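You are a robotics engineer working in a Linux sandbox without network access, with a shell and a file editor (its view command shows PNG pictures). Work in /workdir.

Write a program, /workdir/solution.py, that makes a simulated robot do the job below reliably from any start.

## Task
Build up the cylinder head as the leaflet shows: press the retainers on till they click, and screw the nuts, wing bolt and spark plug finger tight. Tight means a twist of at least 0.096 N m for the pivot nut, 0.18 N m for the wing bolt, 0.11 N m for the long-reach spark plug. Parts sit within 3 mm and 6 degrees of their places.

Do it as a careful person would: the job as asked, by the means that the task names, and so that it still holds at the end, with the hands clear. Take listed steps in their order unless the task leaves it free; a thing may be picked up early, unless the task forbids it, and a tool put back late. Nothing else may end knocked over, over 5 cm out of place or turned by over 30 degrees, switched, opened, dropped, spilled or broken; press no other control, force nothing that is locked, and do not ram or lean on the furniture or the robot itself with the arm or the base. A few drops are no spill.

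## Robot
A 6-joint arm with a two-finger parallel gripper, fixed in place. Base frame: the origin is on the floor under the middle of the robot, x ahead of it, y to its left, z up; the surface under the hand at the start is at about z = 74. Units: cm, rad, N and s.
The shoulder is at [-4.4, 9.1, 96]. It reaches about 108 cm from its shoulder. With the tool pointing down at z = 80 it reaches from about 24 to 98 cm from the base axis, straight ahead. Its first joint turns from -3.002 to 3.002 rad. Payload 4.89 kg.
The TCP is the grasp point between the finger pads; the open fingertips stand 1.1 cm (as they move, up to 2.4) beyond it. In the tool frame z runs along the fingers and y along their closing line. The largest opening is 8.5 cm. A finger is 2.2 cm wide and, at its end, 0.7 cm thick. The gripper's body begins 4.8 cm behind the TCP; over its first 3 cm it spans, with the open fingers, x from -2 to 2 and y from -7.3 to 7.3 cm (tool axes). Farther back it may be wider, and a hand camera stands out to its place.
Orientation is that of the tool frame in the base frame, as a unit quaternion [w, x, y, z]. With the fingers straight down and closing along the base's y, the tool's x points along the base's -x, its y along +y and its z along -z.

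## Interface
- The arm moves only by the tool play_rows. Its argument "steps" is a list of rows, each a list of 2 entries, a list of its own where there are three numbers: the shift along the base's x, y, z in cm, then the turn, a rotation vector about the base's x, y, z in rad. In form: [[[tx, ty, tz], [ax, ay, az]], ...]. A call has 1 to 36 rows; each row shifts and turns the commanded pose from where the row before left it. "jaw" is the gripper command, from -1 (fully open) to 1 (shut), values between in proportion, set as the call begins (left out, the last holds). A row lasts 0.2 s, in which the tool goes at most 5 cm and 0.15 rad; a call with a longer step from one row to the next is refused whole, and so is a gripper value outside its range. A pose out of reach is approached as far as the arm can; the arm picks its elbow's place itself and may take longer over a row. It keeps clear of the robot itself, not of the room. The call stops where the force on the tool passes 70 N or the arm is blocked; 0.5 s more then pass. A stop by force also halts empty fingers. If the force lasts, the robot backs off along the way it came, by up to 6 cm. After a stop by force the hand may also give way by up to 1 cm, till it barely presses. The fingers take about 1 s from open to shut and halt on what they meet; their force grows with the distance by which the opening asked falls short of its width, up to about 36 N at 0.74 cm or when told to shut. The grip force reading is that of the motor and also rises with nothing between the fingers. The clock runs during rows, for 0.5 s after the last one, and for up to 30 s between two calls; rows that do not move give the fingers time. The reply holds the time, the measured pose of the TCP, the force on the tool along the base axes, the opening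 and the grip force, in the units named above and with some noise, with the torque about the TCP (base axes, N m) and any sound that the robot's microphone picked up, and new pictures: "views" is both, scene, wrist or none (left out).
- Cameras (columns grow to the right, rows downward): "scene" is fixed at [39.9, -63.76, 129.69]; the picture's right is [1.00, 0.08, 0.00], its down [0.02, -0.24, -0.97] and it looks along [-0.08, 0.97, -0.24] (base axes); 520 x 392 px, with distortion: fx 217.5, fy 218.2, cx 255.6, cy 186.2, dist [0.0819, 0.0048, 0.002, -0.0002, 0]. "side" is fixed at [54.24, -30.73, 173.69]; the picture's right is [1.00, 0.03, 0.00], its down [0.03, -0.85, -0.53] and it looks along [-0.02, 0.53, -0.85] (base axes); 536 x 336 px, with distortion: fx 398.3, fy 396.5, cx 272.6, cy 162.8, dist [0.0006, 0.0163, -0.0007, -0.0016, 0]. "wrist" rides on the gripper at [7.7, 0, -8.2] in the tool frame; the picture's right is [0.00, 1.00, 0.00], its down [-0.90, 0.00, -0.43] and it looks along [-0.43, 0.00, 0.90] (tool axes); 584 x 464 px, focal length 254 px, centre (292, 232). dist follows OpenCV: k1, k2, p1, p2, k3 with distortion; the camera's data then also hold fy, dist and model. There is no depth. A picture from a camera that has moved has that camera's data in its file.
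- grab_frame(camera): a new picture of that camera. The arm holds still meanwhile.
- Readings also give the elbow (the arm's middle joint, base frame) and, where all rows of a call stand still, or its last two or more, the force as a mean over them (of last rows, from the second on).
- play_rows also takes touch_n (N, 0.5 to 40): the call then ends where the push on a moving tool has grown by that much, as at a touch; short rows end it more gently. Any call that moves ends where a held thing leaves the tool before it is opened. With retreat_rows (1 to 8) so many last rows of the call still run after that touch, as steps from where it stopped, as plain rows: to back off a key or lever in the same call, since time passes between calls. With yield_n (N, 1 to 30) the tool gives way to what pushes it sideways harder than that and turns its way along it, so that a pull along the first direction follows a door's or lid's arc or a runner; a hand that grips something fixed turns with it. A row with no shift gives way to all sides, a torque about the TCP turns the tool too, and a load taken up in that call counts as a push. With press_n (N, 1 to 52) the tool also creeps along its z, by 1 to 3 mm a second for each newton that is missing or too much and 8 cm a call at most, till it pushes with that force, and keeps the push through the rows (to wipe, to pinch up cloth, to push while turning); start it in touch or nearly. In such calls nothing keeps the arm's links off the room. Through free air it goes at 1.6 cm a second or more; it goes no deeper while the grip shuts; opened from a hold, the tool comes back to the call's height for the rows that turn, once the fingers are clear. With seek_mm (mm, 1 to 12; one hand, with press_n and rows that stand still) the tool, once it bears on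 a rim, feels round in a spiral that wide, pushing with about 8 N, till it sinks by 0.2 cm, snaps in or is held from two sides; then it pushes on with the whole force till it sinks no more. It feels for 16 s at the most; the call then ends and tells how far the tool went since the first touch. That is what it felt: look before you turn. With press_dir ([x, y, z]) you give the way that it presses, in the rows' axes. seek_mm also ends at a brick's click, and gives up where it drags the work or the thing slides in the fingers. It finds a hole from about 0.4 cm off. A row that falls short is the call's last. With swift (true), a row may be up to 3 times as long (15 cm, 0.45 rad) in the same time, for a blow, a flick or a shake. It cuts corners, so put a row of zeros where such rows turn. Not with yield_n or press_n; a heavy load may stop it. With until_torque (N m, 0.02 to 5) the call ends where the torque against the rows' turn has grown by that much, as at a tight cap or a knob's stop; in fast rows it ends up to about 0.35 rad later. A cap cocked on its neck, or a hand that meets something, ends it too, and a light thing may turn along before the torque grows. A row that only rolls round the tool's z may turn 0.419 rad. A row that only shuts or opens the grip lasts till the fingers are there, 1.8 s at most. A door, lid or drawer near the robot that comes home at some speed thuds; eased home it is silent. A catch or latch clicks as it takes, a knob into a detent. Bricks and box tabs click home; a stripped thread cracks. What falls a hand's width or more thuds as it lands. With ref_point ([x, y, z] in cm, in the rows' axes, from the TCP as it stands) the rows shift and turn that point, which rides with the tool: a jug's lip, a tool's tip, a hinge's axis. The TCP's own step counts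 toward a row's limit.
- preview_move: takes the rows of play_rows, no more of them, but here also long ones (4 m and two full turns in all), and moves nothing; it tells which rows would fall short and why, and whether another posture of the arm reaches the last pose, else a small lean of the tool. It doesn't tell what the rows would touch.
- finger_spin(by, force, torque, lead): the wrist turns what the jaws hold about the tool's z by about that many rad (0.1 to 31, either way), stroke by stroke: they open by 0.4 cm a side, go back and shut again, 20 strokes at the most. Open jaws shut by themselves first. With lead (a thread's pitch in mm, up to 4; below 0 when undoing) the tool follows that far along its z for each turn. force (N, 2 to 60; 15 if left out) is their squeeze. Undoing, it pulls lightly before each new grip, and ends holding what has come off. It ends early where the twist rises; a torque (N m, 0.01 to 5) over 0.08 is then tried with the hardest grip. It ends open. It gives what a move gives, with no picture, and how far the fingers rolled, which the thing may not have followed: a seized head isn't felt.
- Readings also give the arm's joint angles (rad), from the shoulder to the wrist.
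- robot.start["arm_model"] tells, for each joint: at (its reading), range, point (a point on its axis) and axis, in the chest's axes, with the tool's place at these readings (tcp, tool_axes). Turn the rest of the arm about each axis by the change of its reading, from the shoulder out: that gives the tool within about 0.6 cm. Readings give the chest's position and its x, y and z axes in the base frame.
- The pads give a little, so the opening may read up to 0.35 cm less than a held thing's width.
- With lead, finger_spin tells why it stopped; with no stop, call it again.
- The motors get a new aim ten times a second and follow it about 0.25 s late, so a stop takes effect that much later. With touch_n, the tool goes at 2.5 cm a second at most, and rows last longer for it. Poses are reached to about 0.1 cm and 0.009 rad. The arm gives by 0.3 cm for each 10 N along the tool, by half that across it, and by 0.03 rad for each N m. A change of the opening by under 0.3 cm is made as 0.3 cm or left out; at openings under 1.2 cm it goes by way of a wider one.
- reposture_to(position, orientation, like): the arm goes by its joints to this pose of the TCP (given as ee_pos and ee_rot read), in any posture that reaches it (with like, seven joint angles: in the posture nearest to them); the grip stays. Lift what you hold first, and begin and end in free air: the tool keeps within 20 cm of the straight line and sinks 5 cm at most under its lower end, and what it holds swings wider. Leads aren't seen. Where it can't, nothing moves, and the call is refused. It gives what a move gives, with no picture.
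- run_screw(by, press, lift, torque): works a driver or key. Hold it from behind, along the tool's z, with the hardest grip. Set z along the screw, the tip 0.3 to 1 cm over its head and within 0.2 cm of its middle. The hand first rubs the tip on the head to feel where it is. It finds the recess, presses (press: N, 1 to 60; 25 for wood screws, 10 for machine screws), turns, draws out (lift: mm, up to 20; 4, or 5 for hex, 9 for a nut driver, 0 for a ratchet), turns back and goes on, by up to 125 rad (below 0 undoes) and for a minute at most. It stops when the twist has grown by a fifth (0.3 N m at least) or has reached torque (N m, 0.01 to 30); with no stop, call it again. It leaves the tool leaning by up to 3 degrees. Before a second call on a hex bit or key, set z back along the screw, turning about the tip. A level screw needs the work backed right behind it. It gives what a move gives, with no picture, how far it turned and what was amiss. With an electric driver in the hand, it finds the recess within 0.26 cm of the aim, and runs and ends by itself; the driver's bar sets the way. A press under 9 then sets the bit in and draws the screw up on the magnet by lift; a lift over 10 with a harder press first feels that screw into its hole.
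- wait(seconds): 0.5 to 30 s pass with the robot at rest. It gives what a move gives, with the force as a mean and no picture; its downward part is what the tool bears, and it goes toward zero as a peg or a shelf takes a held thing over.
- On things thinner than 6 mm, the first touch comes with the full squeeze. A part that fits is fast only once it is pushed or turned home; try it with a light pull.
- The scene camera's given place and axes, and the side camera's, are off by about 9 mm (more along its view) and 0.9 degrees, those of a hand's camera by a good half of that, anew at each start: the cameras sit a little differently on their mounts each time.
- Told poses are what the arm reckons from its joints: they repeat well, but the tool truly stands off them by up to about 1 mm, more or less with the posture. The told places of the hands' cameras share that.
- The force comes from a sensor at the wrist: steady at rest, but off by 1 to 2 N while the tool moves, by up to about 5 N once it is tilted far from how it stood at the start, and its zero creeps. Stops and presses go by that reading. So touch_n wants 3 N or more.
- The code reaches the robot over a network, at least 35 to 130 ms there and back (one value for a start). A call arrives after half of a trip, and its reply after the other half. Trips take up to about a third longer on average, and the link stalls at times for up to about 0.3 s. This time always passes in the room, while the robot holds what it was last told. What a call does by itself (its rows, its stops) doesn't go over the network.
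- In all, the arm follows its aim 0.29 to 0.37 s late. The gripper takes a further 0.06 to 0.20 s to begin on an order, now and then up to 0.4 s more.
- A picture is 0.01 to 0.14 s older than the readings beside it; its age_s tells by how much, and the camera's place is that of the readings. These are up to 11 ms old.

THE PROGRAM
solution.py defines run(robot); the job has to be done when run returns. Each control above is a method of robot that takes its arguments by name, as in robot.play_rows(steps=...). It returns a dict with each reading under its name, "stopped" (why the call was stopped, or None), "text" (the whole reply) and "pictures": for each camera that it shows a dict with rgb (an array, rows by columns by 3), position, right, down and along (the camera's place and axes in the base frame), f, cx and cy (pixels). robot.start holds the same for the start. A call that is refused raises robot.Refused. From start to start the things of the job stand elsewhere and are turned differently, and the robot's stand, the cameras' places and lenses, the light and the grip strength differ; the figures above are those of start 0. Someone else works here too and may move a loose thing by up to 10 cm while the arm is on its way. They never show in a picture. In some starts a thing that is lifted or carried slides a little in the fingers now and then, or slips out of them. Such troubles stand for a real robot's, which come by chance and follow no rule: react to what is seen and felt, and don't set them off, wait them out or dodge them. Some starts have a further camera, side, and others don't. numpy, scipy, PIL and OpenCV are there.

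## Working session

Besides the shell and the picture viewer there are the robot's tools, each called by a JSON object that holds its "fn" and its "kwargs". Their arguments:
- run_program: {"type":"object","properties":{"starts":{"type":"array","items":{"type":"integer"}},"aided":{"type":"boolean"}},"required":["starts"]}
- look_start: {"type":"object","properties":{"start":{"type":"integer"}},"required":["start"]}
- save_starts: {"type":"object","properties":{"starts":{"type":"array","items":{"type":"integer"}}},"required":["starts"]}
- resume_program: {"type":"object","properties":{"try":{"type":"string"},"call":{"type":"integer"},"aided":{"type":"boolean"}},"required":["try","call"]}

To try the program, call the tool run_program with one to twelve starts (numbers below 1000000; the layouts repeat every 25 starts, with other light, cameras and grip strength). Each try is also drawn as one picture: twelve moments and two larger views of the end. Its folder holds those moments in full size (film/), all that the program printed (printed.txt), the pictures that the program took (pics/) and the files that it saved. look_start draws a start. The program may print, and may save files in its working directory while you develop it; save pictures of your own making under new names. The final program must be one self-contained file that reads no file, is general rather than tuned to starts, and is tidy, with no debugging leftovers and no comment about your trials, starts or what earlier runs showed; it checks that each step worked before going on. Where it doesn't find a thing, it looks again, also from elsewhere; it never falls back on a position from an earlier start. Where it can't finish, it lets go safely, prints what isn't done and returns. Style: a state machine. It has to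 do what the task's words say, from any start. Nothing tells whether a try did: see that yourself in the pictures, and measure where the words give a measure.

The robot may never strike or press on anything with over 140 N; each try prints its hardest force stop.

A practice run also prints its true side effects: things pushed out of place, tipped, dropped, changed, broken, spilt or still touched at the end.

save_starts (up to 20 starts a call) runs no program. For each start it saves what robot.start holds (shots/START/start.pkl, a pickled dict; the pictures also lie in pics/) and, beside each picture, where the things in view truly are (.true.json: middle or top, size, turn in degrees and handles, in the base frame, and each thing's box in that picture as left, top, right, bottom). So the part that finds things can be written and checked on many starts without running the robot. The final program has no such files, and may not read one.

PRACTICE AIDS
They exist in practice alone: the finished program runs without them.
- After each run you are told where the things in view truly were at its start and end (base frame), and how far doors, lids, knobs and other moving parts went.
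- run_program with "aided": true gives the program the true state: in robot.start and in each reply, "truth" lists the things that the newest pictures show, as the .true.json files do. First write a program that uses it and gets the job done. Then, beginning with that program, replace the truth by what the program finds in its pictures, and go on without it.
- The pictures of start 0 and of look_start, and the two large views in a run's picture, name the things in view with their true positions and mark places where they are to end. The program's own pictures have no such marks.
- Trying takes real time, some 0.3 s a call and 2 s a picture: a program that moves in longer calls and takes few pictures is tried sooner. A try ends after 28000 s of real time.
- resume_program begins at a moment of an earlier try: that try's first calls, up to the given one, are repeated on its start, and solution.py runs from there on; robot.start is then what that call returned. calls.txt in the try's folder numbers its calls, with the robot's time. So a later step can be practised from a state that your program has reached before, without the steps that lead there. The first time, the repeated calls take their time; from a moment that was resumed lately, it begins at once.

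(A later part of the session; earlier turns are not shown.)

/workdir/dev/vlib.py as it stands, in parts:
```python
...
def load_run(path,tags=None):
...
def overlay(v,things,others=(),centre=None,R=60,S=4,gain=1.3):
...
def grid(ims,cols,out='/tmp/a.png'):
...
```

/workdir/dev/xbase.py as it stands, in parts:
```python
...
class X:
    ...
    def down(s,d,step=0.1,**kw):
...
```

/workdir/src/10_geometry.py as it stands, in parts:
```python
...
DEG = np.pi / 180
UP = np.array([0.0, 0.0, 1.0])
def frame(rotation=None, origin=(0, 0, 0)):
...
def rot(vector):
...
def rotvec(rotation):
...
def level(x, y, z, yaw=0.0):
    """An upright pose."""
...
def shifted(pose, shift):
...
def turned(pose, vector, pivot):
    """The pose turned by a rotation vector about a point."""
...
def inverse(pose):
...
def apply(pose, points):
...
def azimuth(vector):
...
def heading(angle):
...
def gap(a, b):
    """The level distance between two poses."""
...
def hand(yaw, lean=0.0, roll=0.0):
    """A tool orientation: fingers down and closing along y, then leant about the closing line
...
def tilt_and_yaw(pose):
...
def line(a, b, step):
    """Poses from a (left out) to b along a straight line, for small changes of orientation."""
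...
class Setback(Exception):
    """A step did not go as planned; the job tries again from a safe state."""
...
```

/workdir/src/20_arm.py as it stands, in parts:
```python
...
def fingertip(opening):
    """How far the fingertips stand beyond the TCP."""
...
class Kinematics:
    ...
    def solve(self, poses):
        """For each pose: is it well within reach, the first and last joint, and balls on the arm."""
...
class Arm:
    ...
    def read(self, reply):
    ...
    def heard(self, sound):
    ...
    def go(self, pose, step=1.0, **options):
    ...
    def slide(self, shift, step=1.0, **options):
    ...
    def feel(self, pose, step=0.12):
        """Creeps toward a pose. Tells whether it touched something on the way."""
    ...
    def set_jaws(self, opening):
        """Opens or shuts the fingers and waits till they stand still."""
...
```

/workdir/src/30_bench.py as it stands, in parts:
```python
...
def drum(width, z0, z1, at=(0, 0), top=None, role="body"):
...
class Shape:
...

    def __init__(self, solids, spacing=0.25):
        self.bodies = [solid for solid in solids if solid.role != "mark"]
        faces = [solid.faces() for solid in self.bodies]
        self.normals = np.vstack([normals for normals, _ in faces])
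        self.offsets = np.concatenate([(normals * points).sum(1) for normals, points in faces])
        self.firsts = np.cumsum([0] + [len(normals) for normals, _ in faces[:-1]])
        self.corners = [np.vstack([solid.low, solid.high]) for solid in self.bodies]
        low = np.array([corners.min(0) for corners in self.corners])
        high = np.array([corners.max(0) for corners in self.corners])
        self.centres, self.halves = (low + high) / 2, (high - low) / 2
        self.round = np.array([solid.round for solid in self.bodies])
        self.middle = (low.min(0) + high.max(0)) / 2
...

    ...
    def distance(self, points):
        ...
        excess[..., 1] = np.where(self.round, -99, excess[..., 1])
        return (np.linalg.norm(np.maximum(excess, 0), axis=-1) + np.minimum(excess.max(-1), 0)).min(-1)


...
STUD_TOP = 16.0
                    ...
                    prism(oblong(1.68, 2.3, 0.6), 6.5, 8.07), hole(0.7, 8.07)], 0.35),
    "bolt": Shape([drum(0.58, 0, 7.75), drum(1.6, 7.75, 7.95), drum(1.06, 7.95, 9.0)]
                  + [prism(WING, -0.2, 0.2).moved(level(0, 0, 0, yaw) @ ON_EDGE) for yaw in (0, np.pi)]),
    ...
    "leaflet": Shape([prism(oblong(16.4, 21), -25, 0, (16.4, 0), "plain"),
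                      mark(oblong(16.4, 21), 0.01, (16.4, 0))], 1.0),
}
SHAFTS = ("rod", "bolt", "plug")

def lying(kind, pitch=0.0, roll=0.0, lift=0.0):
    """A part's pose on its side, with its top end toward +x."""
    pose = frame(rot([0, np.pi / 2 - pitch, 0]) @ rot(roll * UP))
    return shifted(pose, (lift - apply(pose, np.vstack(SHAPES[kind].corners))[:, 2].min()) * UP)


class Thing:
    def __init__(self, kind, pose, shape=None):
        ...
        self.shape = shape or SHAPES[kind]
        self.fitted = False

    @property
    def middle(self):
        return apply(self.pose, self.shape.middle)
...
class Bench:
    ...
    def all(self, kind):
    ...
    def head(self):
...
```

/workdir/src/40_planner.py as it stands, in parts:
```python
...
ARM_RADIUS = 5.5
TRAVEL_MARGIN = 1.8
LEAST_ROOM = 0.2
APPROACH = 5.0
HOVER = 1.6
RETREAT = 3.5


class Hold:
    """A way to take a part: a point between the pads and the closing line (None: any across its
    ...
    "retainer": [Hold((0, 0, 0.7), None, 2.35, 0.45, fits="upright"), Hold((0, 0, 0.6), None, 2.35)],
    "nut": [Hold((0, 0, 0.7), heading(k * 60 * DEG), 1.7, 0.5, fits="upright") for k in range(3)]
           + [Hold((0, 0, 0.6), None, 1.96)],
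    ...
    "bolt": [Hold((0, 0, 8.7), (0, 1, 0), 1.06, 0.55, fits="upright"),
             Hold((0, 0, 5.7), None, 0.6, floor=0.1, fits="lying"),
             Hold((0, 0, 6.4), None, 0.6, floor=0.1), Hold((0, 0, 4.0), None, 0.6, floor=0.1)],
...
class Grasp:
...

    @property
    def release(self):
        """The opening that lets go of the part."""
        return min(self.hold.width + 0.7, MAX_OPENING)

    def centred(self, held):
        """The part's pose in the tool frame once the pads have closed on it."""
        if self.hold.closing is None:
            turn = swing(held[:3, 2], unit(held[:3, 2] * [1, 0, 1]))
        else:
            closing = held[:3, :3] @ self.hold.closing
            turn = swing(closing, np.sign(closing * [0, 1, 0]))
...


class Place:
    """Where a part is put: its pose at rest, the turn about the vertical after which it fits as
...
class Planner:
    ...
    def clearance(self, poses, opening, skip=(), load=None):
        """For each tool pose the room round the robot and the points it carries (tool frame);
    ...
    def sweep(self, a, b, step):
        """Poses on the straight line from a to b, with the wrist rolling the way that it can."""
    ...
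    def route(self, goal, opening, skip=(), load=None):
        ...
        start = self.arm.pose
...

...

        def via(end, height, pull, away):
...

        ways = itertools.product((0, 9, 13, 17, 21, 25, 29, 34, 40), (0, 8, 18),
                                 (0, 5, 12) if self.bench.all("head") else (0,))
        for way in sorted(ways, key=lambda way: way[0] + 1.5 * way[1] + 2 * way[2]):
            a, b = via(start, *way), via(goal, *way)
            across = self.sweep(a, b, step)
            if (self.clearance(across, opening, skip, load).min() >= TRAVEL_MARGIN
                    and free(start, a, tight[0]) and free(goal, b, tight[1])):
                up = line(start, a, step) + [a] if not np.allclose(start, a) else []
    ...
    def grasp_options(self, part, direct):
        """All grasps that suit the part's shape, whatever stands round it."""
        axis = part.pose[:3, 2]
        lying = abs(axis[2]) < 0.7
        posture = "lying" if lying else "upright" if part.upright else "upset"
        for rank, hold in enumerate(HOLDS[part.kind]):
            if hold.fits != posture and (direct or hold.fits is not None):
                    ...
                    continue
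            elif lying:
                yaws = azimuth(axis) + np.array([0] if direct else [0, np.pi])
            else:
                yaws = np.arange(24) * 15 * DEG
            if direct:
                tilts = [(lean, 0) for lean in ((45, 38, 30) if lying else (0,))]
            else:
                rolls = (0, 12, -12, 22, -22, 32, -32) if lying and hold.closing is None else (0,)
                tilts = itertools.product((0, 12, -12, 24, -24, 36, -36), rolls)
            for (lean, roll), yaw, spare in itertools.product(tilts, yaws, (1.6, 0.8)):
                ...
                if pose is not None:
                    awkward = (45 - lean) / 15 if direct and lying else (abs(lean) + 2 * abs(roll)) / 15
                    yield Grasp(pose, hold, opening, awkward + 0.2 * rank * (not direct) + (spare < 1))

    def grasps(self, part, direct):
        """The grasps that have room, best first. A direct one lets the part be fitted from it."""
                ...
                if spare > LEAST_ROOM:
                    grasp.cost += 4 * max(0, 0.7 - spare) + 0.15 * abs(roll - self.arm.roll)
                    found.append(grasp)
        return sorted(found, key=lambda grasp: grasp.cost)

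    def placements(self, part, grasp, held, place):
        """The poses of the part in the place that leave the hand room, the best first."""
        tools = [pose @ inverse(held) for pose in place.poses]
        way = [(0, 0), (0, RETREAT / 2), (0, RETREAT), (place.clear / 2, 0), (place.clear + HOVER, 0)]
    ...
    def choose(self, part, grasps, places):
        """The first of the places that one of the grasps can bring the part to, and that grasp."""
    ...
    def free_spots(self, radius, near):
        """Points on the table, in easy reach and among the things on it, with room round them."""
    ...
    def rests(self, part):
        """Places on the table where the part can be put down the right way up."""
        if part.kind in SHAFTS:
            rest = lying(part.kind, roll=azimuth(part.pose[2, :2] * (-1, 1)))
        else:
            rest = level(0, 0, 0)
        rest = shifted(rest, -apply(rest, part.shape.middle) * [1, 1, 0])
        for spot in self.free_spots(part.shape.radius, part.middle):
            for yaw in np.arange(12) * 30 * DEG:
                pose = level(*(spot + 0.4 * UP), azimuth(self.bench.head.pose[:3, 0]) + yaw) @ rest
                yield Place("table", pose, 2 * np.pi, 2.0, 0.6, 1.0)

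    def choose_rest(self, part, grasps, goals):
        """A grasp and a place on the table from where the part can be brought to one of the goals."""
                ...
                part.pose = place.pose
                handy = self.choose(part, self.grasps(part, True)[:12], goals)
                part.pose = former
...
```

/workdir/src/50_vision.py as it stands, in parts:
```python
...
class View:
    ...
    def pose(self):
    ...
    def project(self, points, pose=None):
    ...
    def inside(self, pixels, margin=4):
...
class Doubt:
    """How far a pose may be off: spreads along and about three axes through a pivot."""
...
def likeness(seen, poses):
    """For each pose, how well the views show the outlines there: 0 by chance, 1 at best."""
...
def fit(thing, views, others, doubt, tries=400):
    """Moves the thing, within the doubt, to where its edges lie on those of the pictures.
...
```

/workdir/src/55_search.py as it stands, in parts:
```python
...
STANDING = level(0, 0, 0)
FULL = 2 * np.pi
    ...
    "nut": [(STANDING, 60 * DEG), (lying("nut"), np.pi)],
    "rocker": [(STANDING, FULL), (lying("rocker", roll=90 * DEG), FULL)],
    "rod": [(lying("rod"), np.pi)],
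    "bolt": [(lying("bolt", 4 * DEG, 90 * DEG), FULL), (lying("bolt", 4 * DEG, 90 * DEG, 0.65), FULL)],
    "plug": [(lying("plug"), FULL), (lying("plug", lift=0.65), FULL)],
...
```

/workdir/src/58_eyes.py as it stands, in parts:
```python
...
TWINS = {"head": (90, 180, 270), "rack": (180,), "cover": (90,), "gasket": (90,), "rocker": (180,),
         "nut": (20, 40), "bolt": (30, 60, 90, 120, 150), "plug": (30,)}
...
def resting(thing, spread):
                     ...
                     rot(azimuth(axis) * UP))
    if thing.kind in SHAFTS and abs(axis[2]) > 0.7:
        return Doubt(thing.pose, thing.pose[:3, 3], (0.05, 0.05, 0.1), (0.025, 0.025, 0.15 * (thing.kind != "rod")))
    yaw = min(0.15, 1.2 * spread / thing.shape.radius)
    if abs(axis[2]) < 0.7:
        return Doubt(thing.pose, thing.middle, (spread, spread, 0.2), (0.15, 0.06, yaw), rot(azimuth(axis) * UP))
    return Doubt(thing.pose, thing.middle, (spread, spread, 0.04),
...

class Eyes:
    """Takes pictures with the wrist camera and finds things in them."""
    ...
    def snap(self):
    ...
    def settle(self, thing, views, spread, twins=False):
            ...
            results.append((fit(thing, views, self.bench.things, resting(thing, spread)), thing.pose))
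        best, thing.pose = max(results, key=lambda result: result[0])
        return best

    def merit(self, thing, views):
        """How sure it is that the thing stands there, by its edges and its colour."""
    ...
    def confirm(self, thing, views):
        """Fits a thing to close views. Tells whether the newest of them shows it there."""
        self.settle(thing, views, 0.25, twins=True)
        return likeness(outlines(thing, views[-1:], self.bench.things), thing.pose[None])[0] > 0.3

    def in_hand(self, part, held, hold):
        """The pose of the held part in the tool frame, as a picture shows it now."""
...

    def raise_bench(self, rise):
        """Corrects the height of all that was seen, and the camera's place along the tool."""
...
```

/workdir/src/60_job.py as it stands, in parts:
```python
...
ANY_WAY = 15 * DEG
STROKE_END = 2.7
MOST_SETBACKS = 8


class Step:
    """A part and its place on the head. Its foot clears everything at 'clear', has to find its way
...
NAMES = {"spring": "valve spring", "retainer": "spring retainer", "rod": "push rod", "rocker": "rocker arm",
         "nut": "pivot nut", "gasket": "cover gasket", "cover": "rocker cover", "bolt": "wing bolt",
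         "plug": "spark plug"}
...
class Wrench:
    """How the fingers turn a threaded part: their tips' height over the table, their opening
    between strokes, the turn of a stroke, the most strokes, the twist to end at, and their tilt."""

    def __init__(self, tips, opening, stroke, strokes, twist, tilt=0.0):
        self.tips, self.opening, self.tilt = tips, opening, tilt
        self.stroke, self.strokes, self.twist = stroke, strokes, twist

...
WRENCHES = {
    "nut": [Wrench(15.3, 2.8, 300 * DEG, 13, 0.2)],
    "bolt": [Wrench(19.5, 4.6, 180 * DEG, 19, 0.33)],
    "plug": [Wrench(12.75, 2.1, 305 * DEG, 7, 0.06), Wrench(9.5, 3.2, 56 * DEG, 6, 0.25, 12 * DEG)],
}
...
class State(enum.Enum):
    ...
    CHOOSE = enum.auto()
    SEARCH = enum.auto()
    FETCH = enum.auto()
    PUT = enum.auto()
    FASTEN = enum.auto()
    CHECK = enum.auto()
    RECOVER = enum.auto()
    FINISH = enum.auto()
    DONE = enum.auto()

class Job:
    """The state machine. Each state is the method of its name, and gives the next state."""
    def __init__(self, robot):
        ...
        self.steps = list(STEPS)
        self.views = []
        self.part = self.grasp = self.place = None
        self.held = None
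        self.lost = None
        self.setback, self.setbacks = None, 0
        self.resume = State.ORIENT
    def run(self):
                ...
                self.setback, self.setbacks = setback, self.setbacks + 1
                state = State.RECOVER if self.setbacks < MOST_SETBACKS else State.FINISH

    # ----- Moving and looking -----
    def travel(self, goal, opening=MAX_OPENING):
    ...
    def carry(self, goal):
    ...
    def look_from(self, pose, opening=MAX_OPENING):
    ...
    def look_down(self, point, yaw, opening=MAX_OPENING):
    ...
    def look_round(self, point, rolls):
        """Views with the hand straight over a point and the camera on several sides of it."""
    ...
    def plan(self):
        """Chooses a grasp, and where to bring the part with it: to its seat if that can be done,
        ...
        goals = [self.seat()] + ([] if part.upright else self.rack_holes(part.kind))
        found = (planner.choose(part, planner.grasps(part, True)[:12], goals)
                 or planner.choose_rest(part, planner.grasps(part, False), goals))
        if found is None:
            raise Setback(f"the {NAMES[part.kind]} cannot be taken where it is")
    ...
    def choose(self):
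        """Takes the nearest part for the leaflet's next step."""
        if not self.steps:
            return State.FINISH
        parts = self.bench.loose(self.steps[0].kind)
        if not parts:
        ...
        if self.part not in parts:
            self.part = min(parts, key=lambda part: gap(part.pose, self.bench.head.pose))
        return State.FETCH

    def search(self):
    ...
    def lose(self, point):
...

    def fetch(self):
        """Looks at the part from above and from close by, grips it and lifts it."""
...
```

View /tmp/a.png

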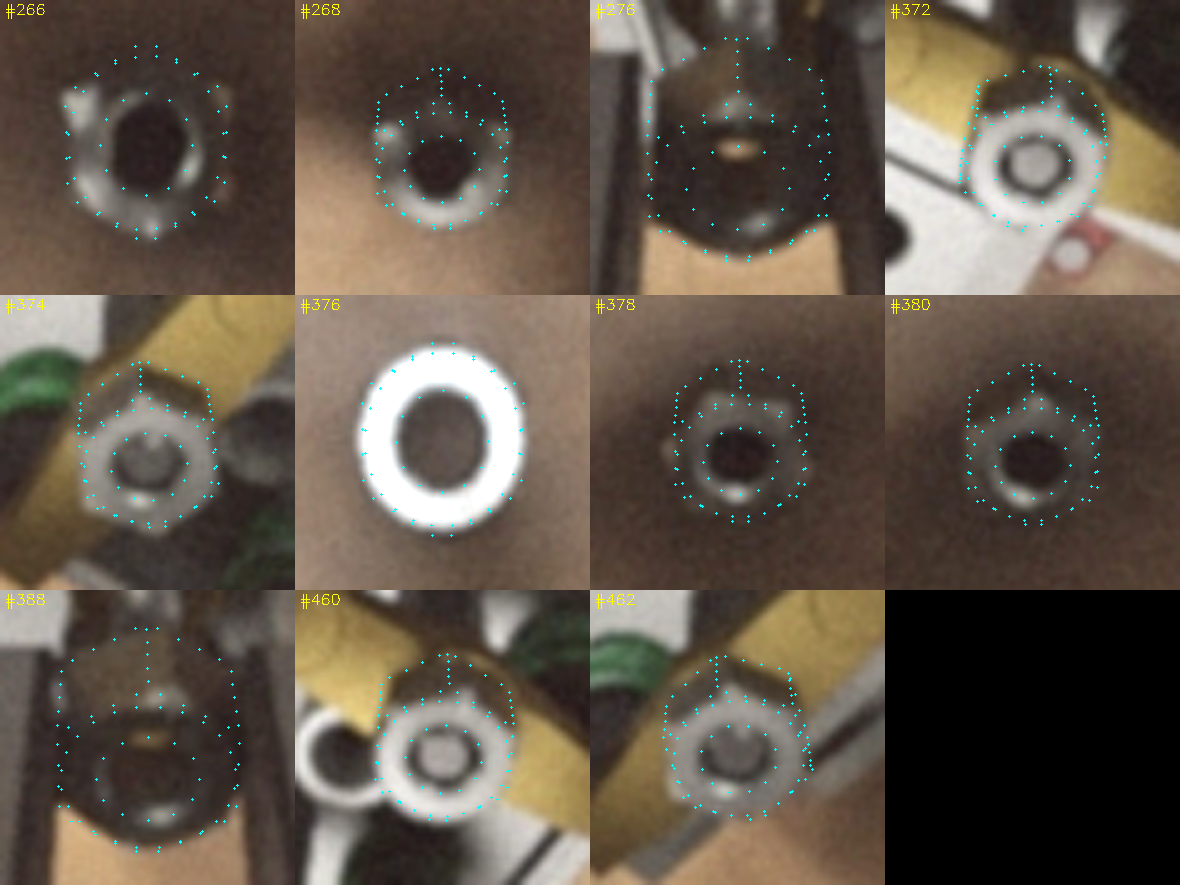

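```bash
cd /workdir; ls runs/030_start5 | head -20; ls runs/030_start5/pics | head -5; ls runs/030_start5/pics | wc -l; du -sh runs; df -h . | tail -1; for f in runs/030_start5/*.txt runs/030_start5/*.json; do echo $f; head -c 600 $f; echo; done 2>/dev/null | head -60
```

```text
calls.txt
film
film.png
log.txt
pics
printed.txt
solution.py
views.pkl
000_scene.json
000_scene.png
000_side.json
000_side.png
000_wrist.json
274
1.2G	runs
/dev/vda        252G  2.7G   79G   4% /
runs/030_start5/calls.txt
1 0.9 s play_rows
2 2.3 s play_rows
3 3.3 s play_rows
4 5.9 s play_rows
5 6.8 s play_rows
6 12.0 s play_rows
7 12.9 s play_rows
8 15.5 s play_rows
9 16.5 s play_rows
10 23.1 s play_rows
11 24.1 s play_rows
12 26.7 s play_rows
13 27.6 s play_rows
14 35.3 s play_rows
15 36.2 s play_rows
16 38.8 s play_rows
17 39.8 s play_rows
18 42.2 s play_rows
19 43.1 s play_rows
20 45.1 s play_rows
21 46.1 s play_rows
22 48.5 s play_rows
23 49.4 s play_rows
24 52.0 s play_rows
25 53.0 s play_rows
26 55.0 s play_rows
27 55.9 s play_rows
28 58.5 s play_rows
29 59.5 s play_rows
30 61.7 s play_rows
31 62.6 s play
runs/030_start5/log.txt
== orient #0 spring cpu 1
    #1 t1 n1 {'views': 'wrist'} p(61.96,-5.57,109.01) w8.53 f(0.00,-0.03,0.03) tq0.00 r-0.34  
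    #2 t2 n3 {'jaw': -1.0} p(54.75,-4.95,112.01) w8.53 f(0.00,-0.10,-0.20) tq0.01 r-0.29  
    #3 t3 n1 {'views': 'wrist'} p(54.77,-4.95,112.00) w8.53 f(0.22,-0.09,-0.24) tq0.00 r-0.29  
    #4 t6 n9 {'jaw': -1.0} p(69.76,5.97,111.96) w8.53 f(0.00,-0.30,-0.30) tq0.00 r-1.07  
    #5 t7 n1 {'views': 'wrist'} p(69.75,5.94,111.97) w8.53 f(-0.28,-0.24,-0.14) tq0.00 r-1.07  
    #6 t12 n12 {'jaw': -1.0} p(47.63,-27.50,112.06) w8.53 f(0.10,-0.20,-0.30) tq0.00 r-0.33  
    #7 t13 n
runs/030_start5/printed.txt
Not done, as the wing bolt was not found: wing bolt, spark plug
left 2 calls 895 cpu 72 | #61 search spring | rod/seat 13 calls | #511 fetch(bolt): the fingers met something beside the wing bolt | #520 fetch(bolt): the fingers met something beside the wing bolt | #529 fetch(bolt): the fingers met something beside the wing bolt | bolt/rack 87 calls | #630 put(bolt): the wing bolt did not go into its place | bolt/rack 87 calls | #719 put(bolt): the wing bolt did not go into its place | bolt/rack 87 calls | #808 put(bolt): the wing bolt did not go into its place | bolt/rack 41 calls | #851 put(bo
runs/030_start5/*.json
```

```bash
cd /workdir; cat > /tmp/t.py <<'E'
exec(open('dev/vlib.py').read())
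np.set_printoptions(precision=2,suppress=True,linewidth=200)
ims=[]
for path in sorted(glob.glob('runs/029_*'))[:12]:
    cam,VS,things=load_run(path)
    b=[t for t in things if t.kind=='plug'][0]
    vs=sorted([v for v in VS if v.inside(v.project(b.middle),20)],key=lambda v:np.linalg.norm(v.pose[:3,3]-b.middle))[:3]
    p0=b.pose.copy(); ax=p0[:3,2]; out=[]; ps=[]
    for k in (0,30):
        b.pose=p0@level(0,0,0,k*DEG)
        d=Doubt(b.pose,b.middle,(.1,.1,.1),(.05,.02,.02),rot(azimuth(ax)*UP))
        l=fit(b,vs,things,d); ps.append((l,b.pose))
        out.append('like %.2f roll %.0f z%.2f pitch %.1f'%(l,np.degrees(azimuth(b.pose[2,:2]*(-1,1)))%60,b.middle[2]-74,np.degrees(np.arcsin(b.pose[2,2]))))
    b.pose=max(ps,key=lambda x:x[0])[1]
    print(path[-8:],out,(b.pose[:3,3]-p0[:3,3])@rot(azimuth(ax)*UP))
    if len(ims)<6: ims.append(overlay(vs[0],[b],things,apply(b.pose,(0,0,4)),66,3,1.2))
grid(ims,3)
E
python /tmp/t.py
```

```text
start101 ['like 0.54 roll 30 z1.02 pitch 0.4', 'like 0.59 roll 60 z1.02 pitch 0.6'] [ 0.01  0.03 -0.02]
start102 ['like 0.61 roll 30 z1.00 pitch 0.3', 'like 0.66 roll 60 z1.00 pitch 0.4'] [ 0.03 -0.04 -0.03]
start103 ['like 0.30 roll 30 z1.77 pitch 0.0', 'like 0.37 roll 60 z1.75 pitch 0.1'] [-0.01  0.09 -0.05]
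start104 ['like 0.59 roll 30 z0.97 pitch 0.7', 'like 0.69 roll 60 z0.99 pitch 1.0'] [-0.11 -0.06 -0.09]
start105 ['like 0.55 roll 29 z0.98 pitch -0.8', 'like 0.62 roll 60 z0.98 pitch -0.8'] [ 0.02 -0.02  0.04]
start106 ['like 0.55 roll 30 z0.96 pitch -0.3', 'like 0.62 roll 60 z0.97 pitch 0.7'] [ 0.1   0.02 -0.08]
start107 ['like 0.62 roll 30 z0.94 pitch -0.3', 'like 0.69 roll 60 z0.94 pitch -0.2'] [ 0.06  0.03 -0.04]
start108 ['like 0.52 roll 30 z0.97 pitch 0.4', 'like 0.60 roll 60 z1.00 pitch 0.2'] [-0.02 -0.   -0.01]
start109 ['like 0.45 roll 32 z1.35 pitch -14.5', 'like 0.52 roll 4 z1.35 pitch -14.4'] [ 0.04 -0.2   0.01]
start110 ['like 0.54 roll 30 z0.96 pitch 0.2', 'like 0.59 roll 60 z0.95 pitch 0.2'] [ 0.02 -0.04 -0.06]
start111 ['like 0.51 roll 30 z0.95 pitch 0.5', 'like 0.56 roll 59 z0.95 pitch 0.6'] [-0.01 -0.01 -0.09]
start125 ['like 0.63 roll 30 z0.96 pitch 0.8', 'like 0.66 roll 0 z0.96 pitch 1.0'] [-0.05 -0.05 -0.1 ]
```

View /tmp/a.png

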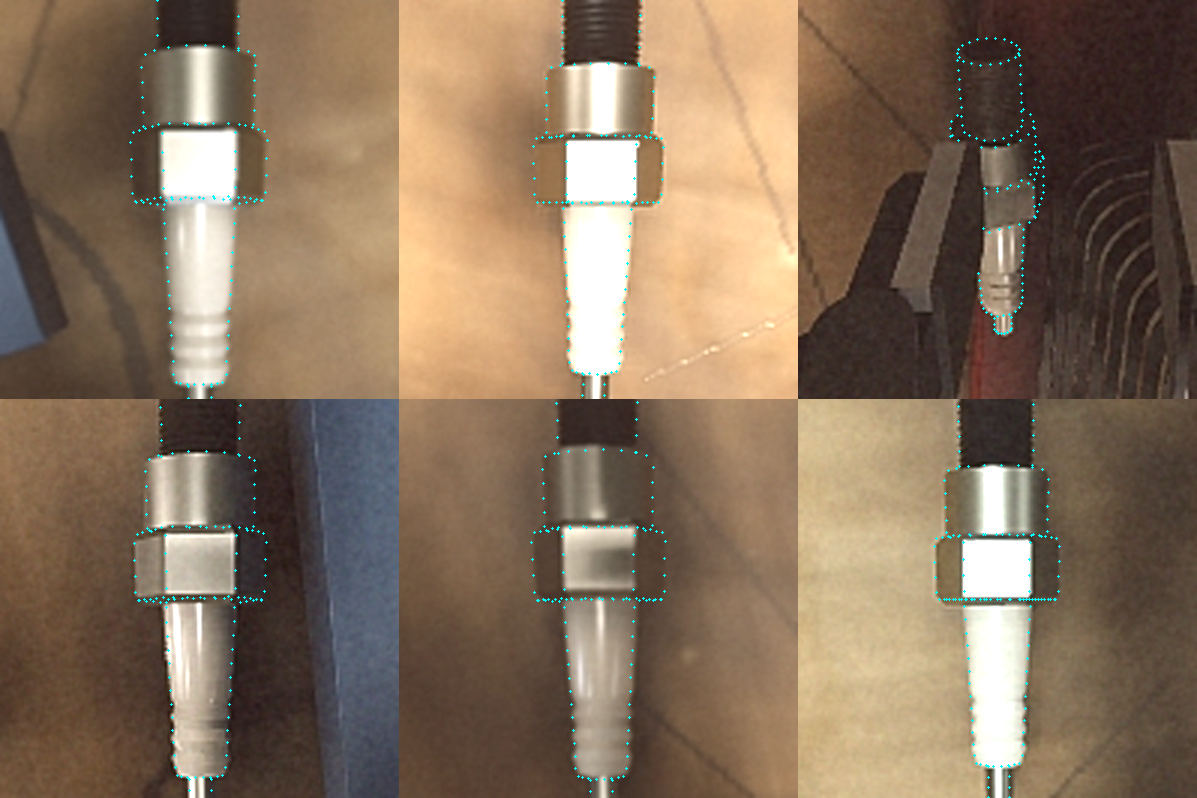

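```bash
cd /workdir; cp -r src dev/src_v1; python - <<'E'
import re
def sub(path,old,new,count=1):
    s=open(path).read(); assert old in s,(path,old); open(path,'w').write(s.replace(old,new,count))
B='src/30_bench.py'
sub(B,'''    def __init__(self, solids, spacing=0.25):
        self.bodies''','''    def __init__(self, solids, spacing=0.25, margin=0.0):
        self.margin = margin
        self.bodies''')
sub(B,'''        return (np.linalg.norm(np.maximum(excess, 0), axis=-1) + np.minimum(excess.max(-1), 0)).min(-1)''',
'''        each = np.linalg.norm(np.maximum(excess, 0), axis=-1) + np.minimum(excess.max(-1), 0)
        return each.min(-1) - self.margin''')
sub(B,'''(16.4, 0))], 1.0),''','''(16.4, 0))], 1.0, margin=0.5),''')
sub(B,'''drum(1.6, 7.75, 7.95), drum(1.06, 7.95, 9.0)]''','''drum(1.62, 7.75, 7.95), drum(1.06, 7.95, 9.0)]''')
sub(B,'''def lying(kind, pitch=0.0, roll=0.0, lift=0.0):
    """A part's pose on its side, with its top end toward +x."""
    pose = frame(rot([0, np.pi / 2 - pitch, 0]) @ rot(roll * UP))''','''def lying(kind, roll=0.0, lift=0.0):
    """A part's pose on its side, with its top end toward +x. The bolt rests on its collar."""
    pitch = 4.8 * DEG if kind == "bolt" else 0.0
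    pose = frame(rot([0, np.pi / 2 - pitch, 0]) @ rot(roll * UP))''')
sub(B,'''        self.fitted = False

''','''        self.fitted = False
        self.failed_grasps = []

''')
sub(B,'''    @property
    def bottom(self):''','''    @property
    def on_its_side(self):
        return abs(self.pose[2, 2]) < 0.7

    @property
    def roll(self):
        """How a thing on its side is turned about its own axis."""
        return azimuth(self.pose[2, :2] * (-1, 1))

    @property
    def bottom(self):''')
S='src/55_search.py'
sub(S,'''"rocker": [(STANDING, FULL), (lying("rocker", roll=90 * DEG), FULL)],''','''"rocker": [(STANDING, FULL), (lying("rocker", 90 * DEG), FULL)],''')
sub(S,'''[(lying("bolt", 4 * DEG, 90 * DEG), FULL), (lying("bolt", 4 * DEG, 90 * DEG, 0.65), FULL)]''','''[(lying("bolt", 90 * DEG), FULL), (lying("bolt", 90 * DEG, 0.65), FULL)]''')
P='src/40_planner.py'
sub(P,'''TRAVEL_MARGIN = 1.8
''','''TRAVEL_MARGINS = (1.8, 1.0)
''')
sub(P,'''RETREAT = 3.5
''','''RETREAT = 3.5
EASY = 2.5
''')
sub(P,'''heading(k * 60 * DEG), 1.7''','''heading(turn * DEG), 1.7''')
sub(P,'''fits="upright") for k in range(3)]''','''fits="upright") for turn in (30, 90, 150)]''')
sub(P,'''             Hold((0, 0, 5.7), None, 0.6, floor=0.1, fits="lying"),''','''             Hold((0, 0, 9.15), (1, 0, 0), 3.6, floor=0.1, fits="lying"),
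             Hold((0, 0, 5.7), None, 0.6, floor=0.1, fits="lying"),''')
sub(P,'''        ways = itertools.product((0, 9, 13, 17, 21, 25, 29, 34, 40), (0, 8, 18),
                                 (0, 5, 12) if self.bench.all("head") else (0,))
        for way in sorted(ways, key=lambda way: way[0] + 1.5 * way[1] + 2 * way[2]):
            a, b = via(start, *way), via(goal, *way)
            across = self.sweep(a, b, step)
            if (self.clearance(across, opening, skip, load).min() >= TRAVEL_MARGIN
''','''        ways = sorted(itertools.product((0, 9, 13, 17, 21, 25, 29, 34, 40), (0, 8, 18),
                                        (0, 5, 12) if self.bench.all("head") else (0,)),
                      key=lambda way: way[0] + 1.5 * way[1] + 2 * way[2])
        for margin, way in itertools.product(TRAVEL_MARGINS, ways):
            a, b = via(start, *way), via(goal, *way)
            across = self.sweep(a, b, step)
            if (self.clearance(across, opening, skip, load).min() >= margin
''')
sub(P,'''        axis = part.pose[:3, 2]
        lying = abs(axis[2]) < 0.7
        posture = "lying" if lying else "upright" if part.upright else "upset"
''','''        lies = part.on_its_side
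        posture = "lying" if lies else "upright" if part.upright else "upset"
''')
sub(P,'''            elif lying:
                yaws = azimuth(axis) + np.array([0] if direct else [0, np.pi])
            else:
                yaws = np.arange(24) * 15 * DEG
            if direct:
                tilts = [(lean, 0) for lean in ((45, 38, 30) if lying else (0,))]
            else:
                rolls = (0, 12, -12, 22, -22, 32, -32) if lying and hold.closing is None else (0,)
''','''            elif lies:
                yaws = azimuth(part.pose[:3, 2]) + np.array([0, np.pi])
            else:
                yaws = np.arange(24) * 15 * DEG
            if direct and lies:
                yaws, tilts = [azimuth(part.pose[:3, 2])], [(45, 0), (38, 0), (52, 0)]
            elif direct:
                tilts = [(0, 0)]
            else:
                rolls = (0, 12, -12, 22, -22, 32, -32) if lies and hold.closing is None else (0,)
''')
sub(P,'''                    awkward = (45 - lean) / 15 if direct and lying else (abs(lean) + 2 * abs(roll)) / 15
                    yield''','''                    awkward = (abs(lean - 45 * (direct and lies)) + 2 * abs(roll)) / 15
                    awkward += 3 * sum(len(line(pose, failed, 0.5)) < 3 for failed in part.failed_grasps)
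                    yield''')
sub(P,'''                    grasp.cost += 4 * max(0, 0.7 - spare) + 0.15 * abs(roll - self.arm.roll)
                    found.append(grasp)
        return sorted(found, key=lambda grasp: grasp.cost)
''','''                    grasp.cost += 4 * max(0, 0.7 - spare)
                    found.append((grasp.cost + 0.15 * abs(roll - self.arm.roll), grasp))
        return [grasp for _, grasp in sorted(found, key=lambda entry: entry[0])]

    def easy_grasps(self, part):
        return [grasp for grasp in self.grasps(part, True)[:12] if grasp.cost < EASY]
''')
sub(P,'''        if part.kind in SHAFTS:
            rest = lying(part.kind, roll=azimuth(part.pose[2, :2] * (-1, 1)))
        else:
            rest = level(0, 0, 0)
        rest = shifted(rest, -apply(rest, part.shape.middle) * [1, 1, 0])
        for spot in self.free_spots(part.shape.radius, part.middle):
            for yaw in np.arange(12) * 30 * DEG:
                pose = level(*(spot + 0.4 * UP), azimuth(self.bench.head.pose[:3, 0]) + yaw) @ rest
                yield Place("table", pose, 2 * np.pi, 2.0, 0.6, 1.0)
''','''        rests = [level(0, 0, 0)]
        if part.kind in SHAFTS:
            rolls = [np.sign(part.roll) * 90 * DEG] * (part.kind == "bolt") + [part.roll]
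            rests = [lying(part.kind, roll) for roll in rolls]
        spots = self.free_spots(part.shape.radius, part.middle)
        for rest, spot, turn in itertools.product(rests, spots, range(0, 360, 30)):
            centred = shifted(rest, -apply(rest, part.shape.middle) * [1, 1, 0])
            yaw = azimuth(self.bench.head.pose[:3, 0]) + turn * DEG
            yield Place("table", level(*(spot + 0.4 * UP), yaw) @ centred, 2 * np.pi, 2.0, 0.6, 1.0)
''')
sub(P,'''self.choose(part, self.grasps(part, True)[:12], goals)''','''self.choose(part, self.easy_grasps(part), goals)''')
Y='src/58_eyes.py'
sub(Y,'''    if thing.kind in SHAFTS and abs(axis[2]) > 0.7:''','''    if thing.kind in SHAFTS and not thing.on_its_side:''')
sub(Y,'''    if abs(axis[2]) < 0.7:
        return''','''    if thing.on_its_side:
        return''')
sub(Y,'''class Eyes:''','''def lying_flat(thing, table):
    """The doubt about a thing on its side, if nothing but the table is under it."""
    axes = rot(azimuth(thing.pose[:3, 2]) * UP)
    pose = frame(axes, table * UP) @ lying(thing.kind, thing.roll)
    pose = shifted(pose, (thing.middle - apply(pose, thing.shape.middle)) * [1, 1, 0])
    return Doubt(pose, apply(pose, thing.shape.middle), (0.1, 0.1, 0.02), (0.05, 0.001, 0.02), axes)


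class Eyes:''')
sub(Y,'''        best, thing.pose = max(results, key=lambda result: result[0])
        return best

    def merit''','''        best, pose = max(results, key=lambda result: result[0])
        thing.pose = pose
        if twins and thing.on_its_side and thing.kind in SHAFTS:
            flat = fit(thing, views, self.bench.things, lying_flat(thing, self.bench.table))
            if flat < 0.8 * best:
                thing.pose = pose
        return best

    def merit''')
sub(Y,'''thing.pose[None])[0] > 0.3
''','''thing.pose[None])[0] > 0.2
''')
s=open(Y).read()
a=s.index('    def in_hand'); b=s.index('    def raise_bench')
s=s[:a]+'''    def in_hand(self, part, held, hold, swivel):
        """The pose of the held part in the tool frame, as a picture shows it now."""
        view = self.snap()
        seen = Thing(part.kind, view.tool @ held)
        fit(seen, [view], [], Doubt(seen.pose, apply(seen.pose, hold.point), (0.12, 0.04, 0.1),
                                    (0.008, swivel, 0.008), view.tool[:3, :3]))
        return inverse(view.tool) @ seen.pose

    def inspect(self, part, views, starts):
        """Fits a part that has been put on, from each of some poses. Gives its best likeness."""
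        yaw = 0.15 if part.kind in ("nut", "bolt", "plug") else 0.05 * (part.kind in TWINS)
        results = []
        for part.pose in starts:
            doubt = Doubt(part.pose, part.middle, (0.15, 0.15, 0.2), (0.02, 0.02, yaw))
            results.append((fit(part, views, self.bench.things, doubt), part.pose))
        best, part.pose = max(results, key=lambda result: result[0])
        return best

'''+s[b:]
open(Y,'w').write(s)

J='src/60_job.py'
s=open(J).read()
s=s.replace('MOST_SETBACKS = 8','MOST_SETBACKS = 12')
s=s.replace('''    SEARCH = enum.auto()
''','''    SEARCH = enum.auto()
    LOOK = enum.auto()
''').replace('''    RECOVER = enum.auto()
''','''    RECOVER = enum.auto()
    SET_DOWN = enum.auto()
''')
s=s.replace('''        self.views = []
        self.part = self.grasp = self.place = None
        self.held = None
        self.lost = None
''','''        self.views = []
        self.part = self.grasp = self.place = self.held = self.lost = None
        self.fast = False
''')
s=s.replace('''                state = State.RECOVER if self.setbacks < MOST_SETBACKS else State.FINISH
''','''                state = State.RECOVER if self.setbacks < MOST_SETBACKS + 3 else State.FINISH
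''')
s=s.replace('''        found = (planner.choose(part, planner.grasps(part, True)[:12], goals)
                 or planner.choose_rest(part, planner.grasps(part, False), goals))
''','''        found = (planner.choose(part, planner.easy_grasps(part), goals)
                 or planner.choose_rest(part, planner.grasps(part, False), goals)
                 or planner.choose(part, planner.grasps(part, True), goals))
''')
s=s.replace('''            self.part = min(parts, key=lambda part: gap(part.pose, self.bench.head.pose))
        return State.FETCH
''','''            self.part = min(parts, key=lambda part: gap(part.pose, self.bench.head.pose))
        return State.LOOK
''')
s=s.replace('''        if not self.steps:
            return State.FINISH
        parts''','''        self.resume = State.CHOOSE
        if not self.steps:
            return State.FINISH
        parts''')
a=s.index('    def fetch(self)')
s=s[:a]+'''    def look(self):
        """Looks from above whether the part is still where it was."""
        part = self.part
        point = np.r_[part.middle[:2], part.top + 15 + 0.8 * part.shape.radius]
        self.views = [self.look_down(point, azimuth(point))]
        return State.FETCH if self.eyes.confirm(part, self.views) else self.lose(part.middle)

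    def fetch(self):
        """Looks at the part from close by till the hand stands right for it, grips it and lifts it."""
        arm, part = self.arm, self.part
        while True:
            self.plan()
            ready = shifted(self.grasp.pose, APPROACH * UP)
            if len(self.views) > 3 or len(self.views) > 1 and len(line(arm.pose, ready, 0.7)) <= 2:
                break
            self.views.append(self.look_from(ready, self.grasp.opening))
            if not self.eyes.confirm(part, self.views):
                return self.lose(part.middle)
        grasp = self.grasp
        self.travel(ready, grasp.opening)
        if arm.feel(shifted(grasp.pose, UP), 0.4) or arm.feel(grasp.pose, 0.15):
            if arm.pose[2, 3] > grasp.pose[2, 3] + 0.25:
                part.failed_grasps.append(grasp.pose)
                raise Setback(f"the fingers met something beside the {NAMES[part.kind]}")
            arm.slide(0.12 * UP)
        arm.set_jaws(0)
        if not max(0.2, grasp.hold.width - 0.8) < arm.width < grasp.hold.width + 0.5:
            part.failed_grasps.append(grasp.pose)
            raise Setback(f"the fingers did not close on the {NAMES[part.kind]}")
        self.held = grasp.centred(inverse(arm.pose) @ part.pose)
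        if arm.slide(4 * UP, 0.5, touch_n=15):
            self.held = None
            raise Setback(f"the {NAMES[part.kind]} is caught")
        return State.PUT

    def put(self):
        """Carries the part over its place, lowers it in, and lets go unless it is to be turned."""
        arm, part, place = self.arm, self.part, self.place
        poses = self.planner.placements(part, self.grasp, self.held, place)
        if not poses:
            raise Setback(f"there is no room to put the {NAMES[part.kind]} down")
        self.carry(shifted(poses[0], (place.clear + HOVER) * UP) @ inverse(self.held))
        arm.sounds = []
        self.insert(poses[0])
        part.pose, self.held = poses[0], None
        if place.name == "table":
            part.pose = shifted(part.pose, (self.bench.table - part.bottom) * UP)
        if not (place.name == "seat" and part.kind in WRENCHES and self.grasp.hold.fits == "upright"):
            arm.set_jaws(self.grasp.release)
            arm.slide(-RETREAT * arm.pose[:3, 2], 0.7)
        if self.setbacks >= MOST_SETBACKS:
            return State.FINISH
        return State.FASTEN if place.name == "seat" else State.LOOK

    def insert(self, pose):
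        """Lowers the held part to the pose; where it meets a rim, tries again a little aside."""
        arm, height = self.arm, self.place.entry
        self.held = self.eyes.in_hand(self.part, self.held, self.grasp.hold, 0.04 if self.setbacks else 0.012)
        axes = rot(azimuth(arm.pose[:3, 1]) * UP)
        for along, across in PROBES:
            tool = shifted(pose, axes @ (along, across, 0)) @ inverse(self.held)
            for rise, step in ((height + 0.7, 0.4), (height + 0.3, 0.2), (-0.6, 0.12)):
                if arm.feel(shifted(tool, rise * UP), step):
                    break
            height = (arm.pose @ self.held)[2, 3] - pose[2, 3]
            if height < self.place.slack:
                return
            arm.slide(0.9 * UP, 0.3)
        raise Setback(f"the {NAMES[self.part.kind]} did not go into its place")

    def fasten(self):
        """Presses a retainer home, or screws a threaded part down."""
        self.resume, self.fast = State.CHECK, False
        if self.part.kind == "retainer":
            self.fast = self.press()
        elif self.part.kind in WRENCHES:
            for wrench in WRENCHES[self.part.kind]:
                tight = self.screw(wrench)
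            self.fast = tight
        else:
            self.fast = True
        return State.CHECK

    def press(self):
        """Pushes the retainer down its stem with the fingertips. Tells whether it clicked."""
        arm = self.arm
        top = self.part.pose[:3, 3] + 1.07 * UP
        touching = frame(hand(tilt_and_yaw(arm.pose)[1]), top + fingertip(1.1) * UP)
        arm.set_jaws(1.1)
        arm.go(shifted(touching, 1.2 * UP))
        unloaded = arm.force[2]
        arm.feel(shifted(touching, -0.5 * UP))
        while (not arm.heard("snap") and abs(arm.force[2] - unloaded) < 52
               and arm.pose[2, 3] > touching[2, 3] - 0.8):
            arm.slide(-0.25 * UP, 0.13, rest=2)
        arm.slide(6 * UP, 0.7)
        return arm.heard("snap")

    def wrench_pose(self, wrench):
        """The tool pose at which a stroke begins."""
        pose = self.part.pose
        tips = np.r_[pose[:2, 3], self.bench.table + wrench.tips]
        if wrench.tilt:
            rotation = hand(azimuth(self.bench.head.pose[:3, 1]) + wrench.stroke / 2, wrench.tilt)
            return frame(rotation, tips + 0.55 * UP - 1.9 * rotation[:, 2])
        origin = tips + fingertip(2.0) * UP
        yaws = azimuth(pose[:3, 0]) + wrench.phase + np.arange(0, FULL, wrench.period)
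        poses = [frame(hand(yaw), origin) for yaw in yaws]
        rolls = self.arm.kinematics.solve(poses)[2]
        return poses[np.argmin(abs(rolls - (STROKE_END - wrench.stroke)) + 9 * (abs(rolls) > STROKE_END))]

    def screw(self, wrench):
        """Turns the part in strokes. Tells whether it took the wrench's twist."""
        arm, name = self.arm, NAMES[self.part.kind]
        start = self.wrench_pose(wrench)
        if arm.opening > 0:
            self.travel(shifted(start, 6 * UP), wrench.opening)
            if arm.feel(shifted(start, UP), 0.3) or arm.feel(start, 0.2):
                raise Setback(f"the fingers did not get round the {name}")
        unloaded = arm.twist(4)
        tight = False
        for _ in range(wrench.strokes):
            arm.set_jaws(0)
            if arm.width < 0.2:
                raise Setback(f"the {name} is not on its thread")
            tight = self.wind(wrench, wrench.stroke if wrench.tilt else STROKE_END - arm.roll, unloaded)
            arm.set_jaws(wrench.opening)
            if tight:
                break
            arm.turn(-wrench.stroke, self.pivot(wrench), 0.14 if wrench.tilt else 0.4)
            arm.go(start if wrench.tilt else frame(hand(tilt_and_yaw(arm.pose)[1]), start[:3, 3]))
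        arm.slide(6 * UP, 0.8)
        return tight

    def pivot(self, wrench):
        return self.part.pose[:3, 3] if wrench.tilt else self.arm.pose[:3, 3]

    def wind(self, wrench, angle, unloaded):
        """One stroke: quickly till the part resists, then bit by bit. Tells whether it is tight."""
        arm, end, careful = self.arm, self.arm.roll + angle, 0
        while end - arm.roll > 0.08:
            if not careful:
                step = 0.05 if wrench.tilt else 0.3
                careful = 10 * arm.turn(end - arm.roll, self.pivot(wrench), step, until_torque=0.06)
                continue
            twist = arm.twist() - unloaded
            if twist > wrench.twist and arm.twist(3) - unloaded > wrench.twist:
                return True
            careful -= twist < 0.05
            arm.turn(0.035 if twist > wrench.twist / 2 else 0.06, self.pivot(wrench), 0.1)
        return False

    def check(self):
        """Looks whether the part sits where it should."""
        part, step, name = self.part, self.steps[0], NAMES[self.part.kind]
        goal = shifted(part.pose, (self.bench.table + step.ends - part.pose[2, 3]) * UP)
        point = np.r_[part.middle[:2], max(part.top, self.bench.table + STUD_TOP) + 6]
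        views = self.look_round(point, (-90, 0) if part.kind == "plug" else (-50, 50))
        turns = (0, *TWINS.get(part.kind, ())) if part.kind in (*WRENCHES, "rocker") else (0,)
        starts = [goal @ level(0, 0, rise, turn * DEG) for turn in turns for rise in (0, 0.6)]
        if self.eyes.inspect(part, views, starts) < 0.25:
            return self.lose(part.middle)
        offset = part.middle - apply(goal, part.shape.middle)
        turn = rotvec(part.pose[:3, :3] @ goal[:3, :3].T) * [1, 1, part.kind not in WRENCHES]
        in_line = np.hypot(*offset[:2]) < 0.3 and np.linalg.norm(turn) < 5 * DEG
        if in_line and part.kind in (*WRENCHES, "retainer") and not (self.fast and offset[2] < 0.4):
            part.pose, self.resume = shifted(part.pose, -offset * [1, 1, 0]), State.FASTEN
            raise Setback(f"the {name} is not fast")
        if not in_line or offset[2] > 0.3:
            self.resume = State.CHOOSE
            raise Setback(f"the {name} does not sit right")
        if part.kind != "cover":
            part.pose = goal
        part.fitted, self.setbacks = True, 0
        self.steps.pop(0)
        return State.CHOOSE

    def recover(self):
        """Gets the hand clear after a setback, and takes the step up again."""
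        arm = self.arm
        if self.held is None:
            arm.set_jaws(max(arm.opening, arm.width + 0.8))
            arm.slide(APPROACH * UP, 0.7)
            return self.resume if self.setbacks < MOST_SETBACKS else State.FINISH
        pose = arm.pose @ self.held
        if isinstance(self.setback, Slip):
            state = self.lose(apply(pose, self.part.shape.middle))
            arm.slide(3 * UP)
            return state if self.setbacks < MOST_SETBACKS else State.FINISH
        arm.slide(max(2.0, self.place.pose[2, 3] + self.place.clear + HOVER - pose[2, 3]) * UP, 0.5)
        return State.PUT if self.setbacks % 2 and self.setbacks < MOST_SETBACKS else State.SET_DOWN

    def set_down(self):
        """Chooses a spot on the table for a part that is to be taken afresh."""
        self.part.pose = self.arm.pose @ self.held
        for place in self.planner.rests(self.part):
            if self.planner.placements(self.part, self.grasp, self.held, place):
                self.place = place
                break
        return State.PUT

    def finish(self):
        """Takes the hand clear, and tells what is not done."""
        if self.steps:
            print(f"Not done, as {self.setback}:", ", ".join(NAMES[step.kind] for step in self.steps))
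        try:
            self.arm.slide(max(0, self.bench.table + 34 - self.arm.pose[2, 3]) * UP, 2.0)
        except Setback:
            pass
        return State.DONE


def run(robot):
    Job(robot).run()
'''
s=s.replace('''STROKE_END = 2.7
''','''STROKE_END = 2.7
# Where a part is tried, along the fingers' closing line and across it, till it finds its way in.
PROBES = [(0, 0), (0, 0.16), (0, -0.16), (0.14, 0), (-0.14, 0), (0, 0.33), (0, -0.33),
          (0.16, 0.2), (-0.16, -0.2), (0.16, -0.2), (-0.16, 0.2), (0, 0.5), (0, -0.5)]
''')
s=s.replace('''    between strokes, the turn of a stroke, the most strokes, the twist to end at, and their tilt."""

    def __init__(self, tips, opening, stroke, strokes, twist, tilt=0.0):
        self.tips, self.opening, self.tilt = tips, opening, tilt
''','''    between strokes, the turn of a stroke, the most strokes, the twist to end at, how they are
    turned against the part (phase, and again each period), and their tilt."""

    def __init__(self, tips, opening, stroke, strokes, twist, phase=0.0, period=ANY_WAY, tilt=0.0):
        self.tips, self.opening, self.phase, self.period, self.tilt = tips, opening, phase, period, tilt
''')
s=s.replace('''Wrench(15.3, 2.8, 300 * DEG, 13, 0.2)''','''Wrench(15.3, 2.8, 300 * DEG, 13, 0.2, 0, 60 * DEG)''').replace('''19, 0.33)''','''19, 0.33, 0, np.pi)''').replace('''6, 0.25, 12 * DEG)''','''6, 0.25, tilt=12 * DEG)''')
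open(J,'w').write(s)
E
grep -n "1.9\|10.05" dev/x12.py | head; grep -n "def \|19\.\|tip" dev/x11.py | head -30
```

```text
1:def yaw(x): return np.arctan2(x.R[1,1],x.R[0,1])
2:def run(robot):
9:    def pose(th):
```

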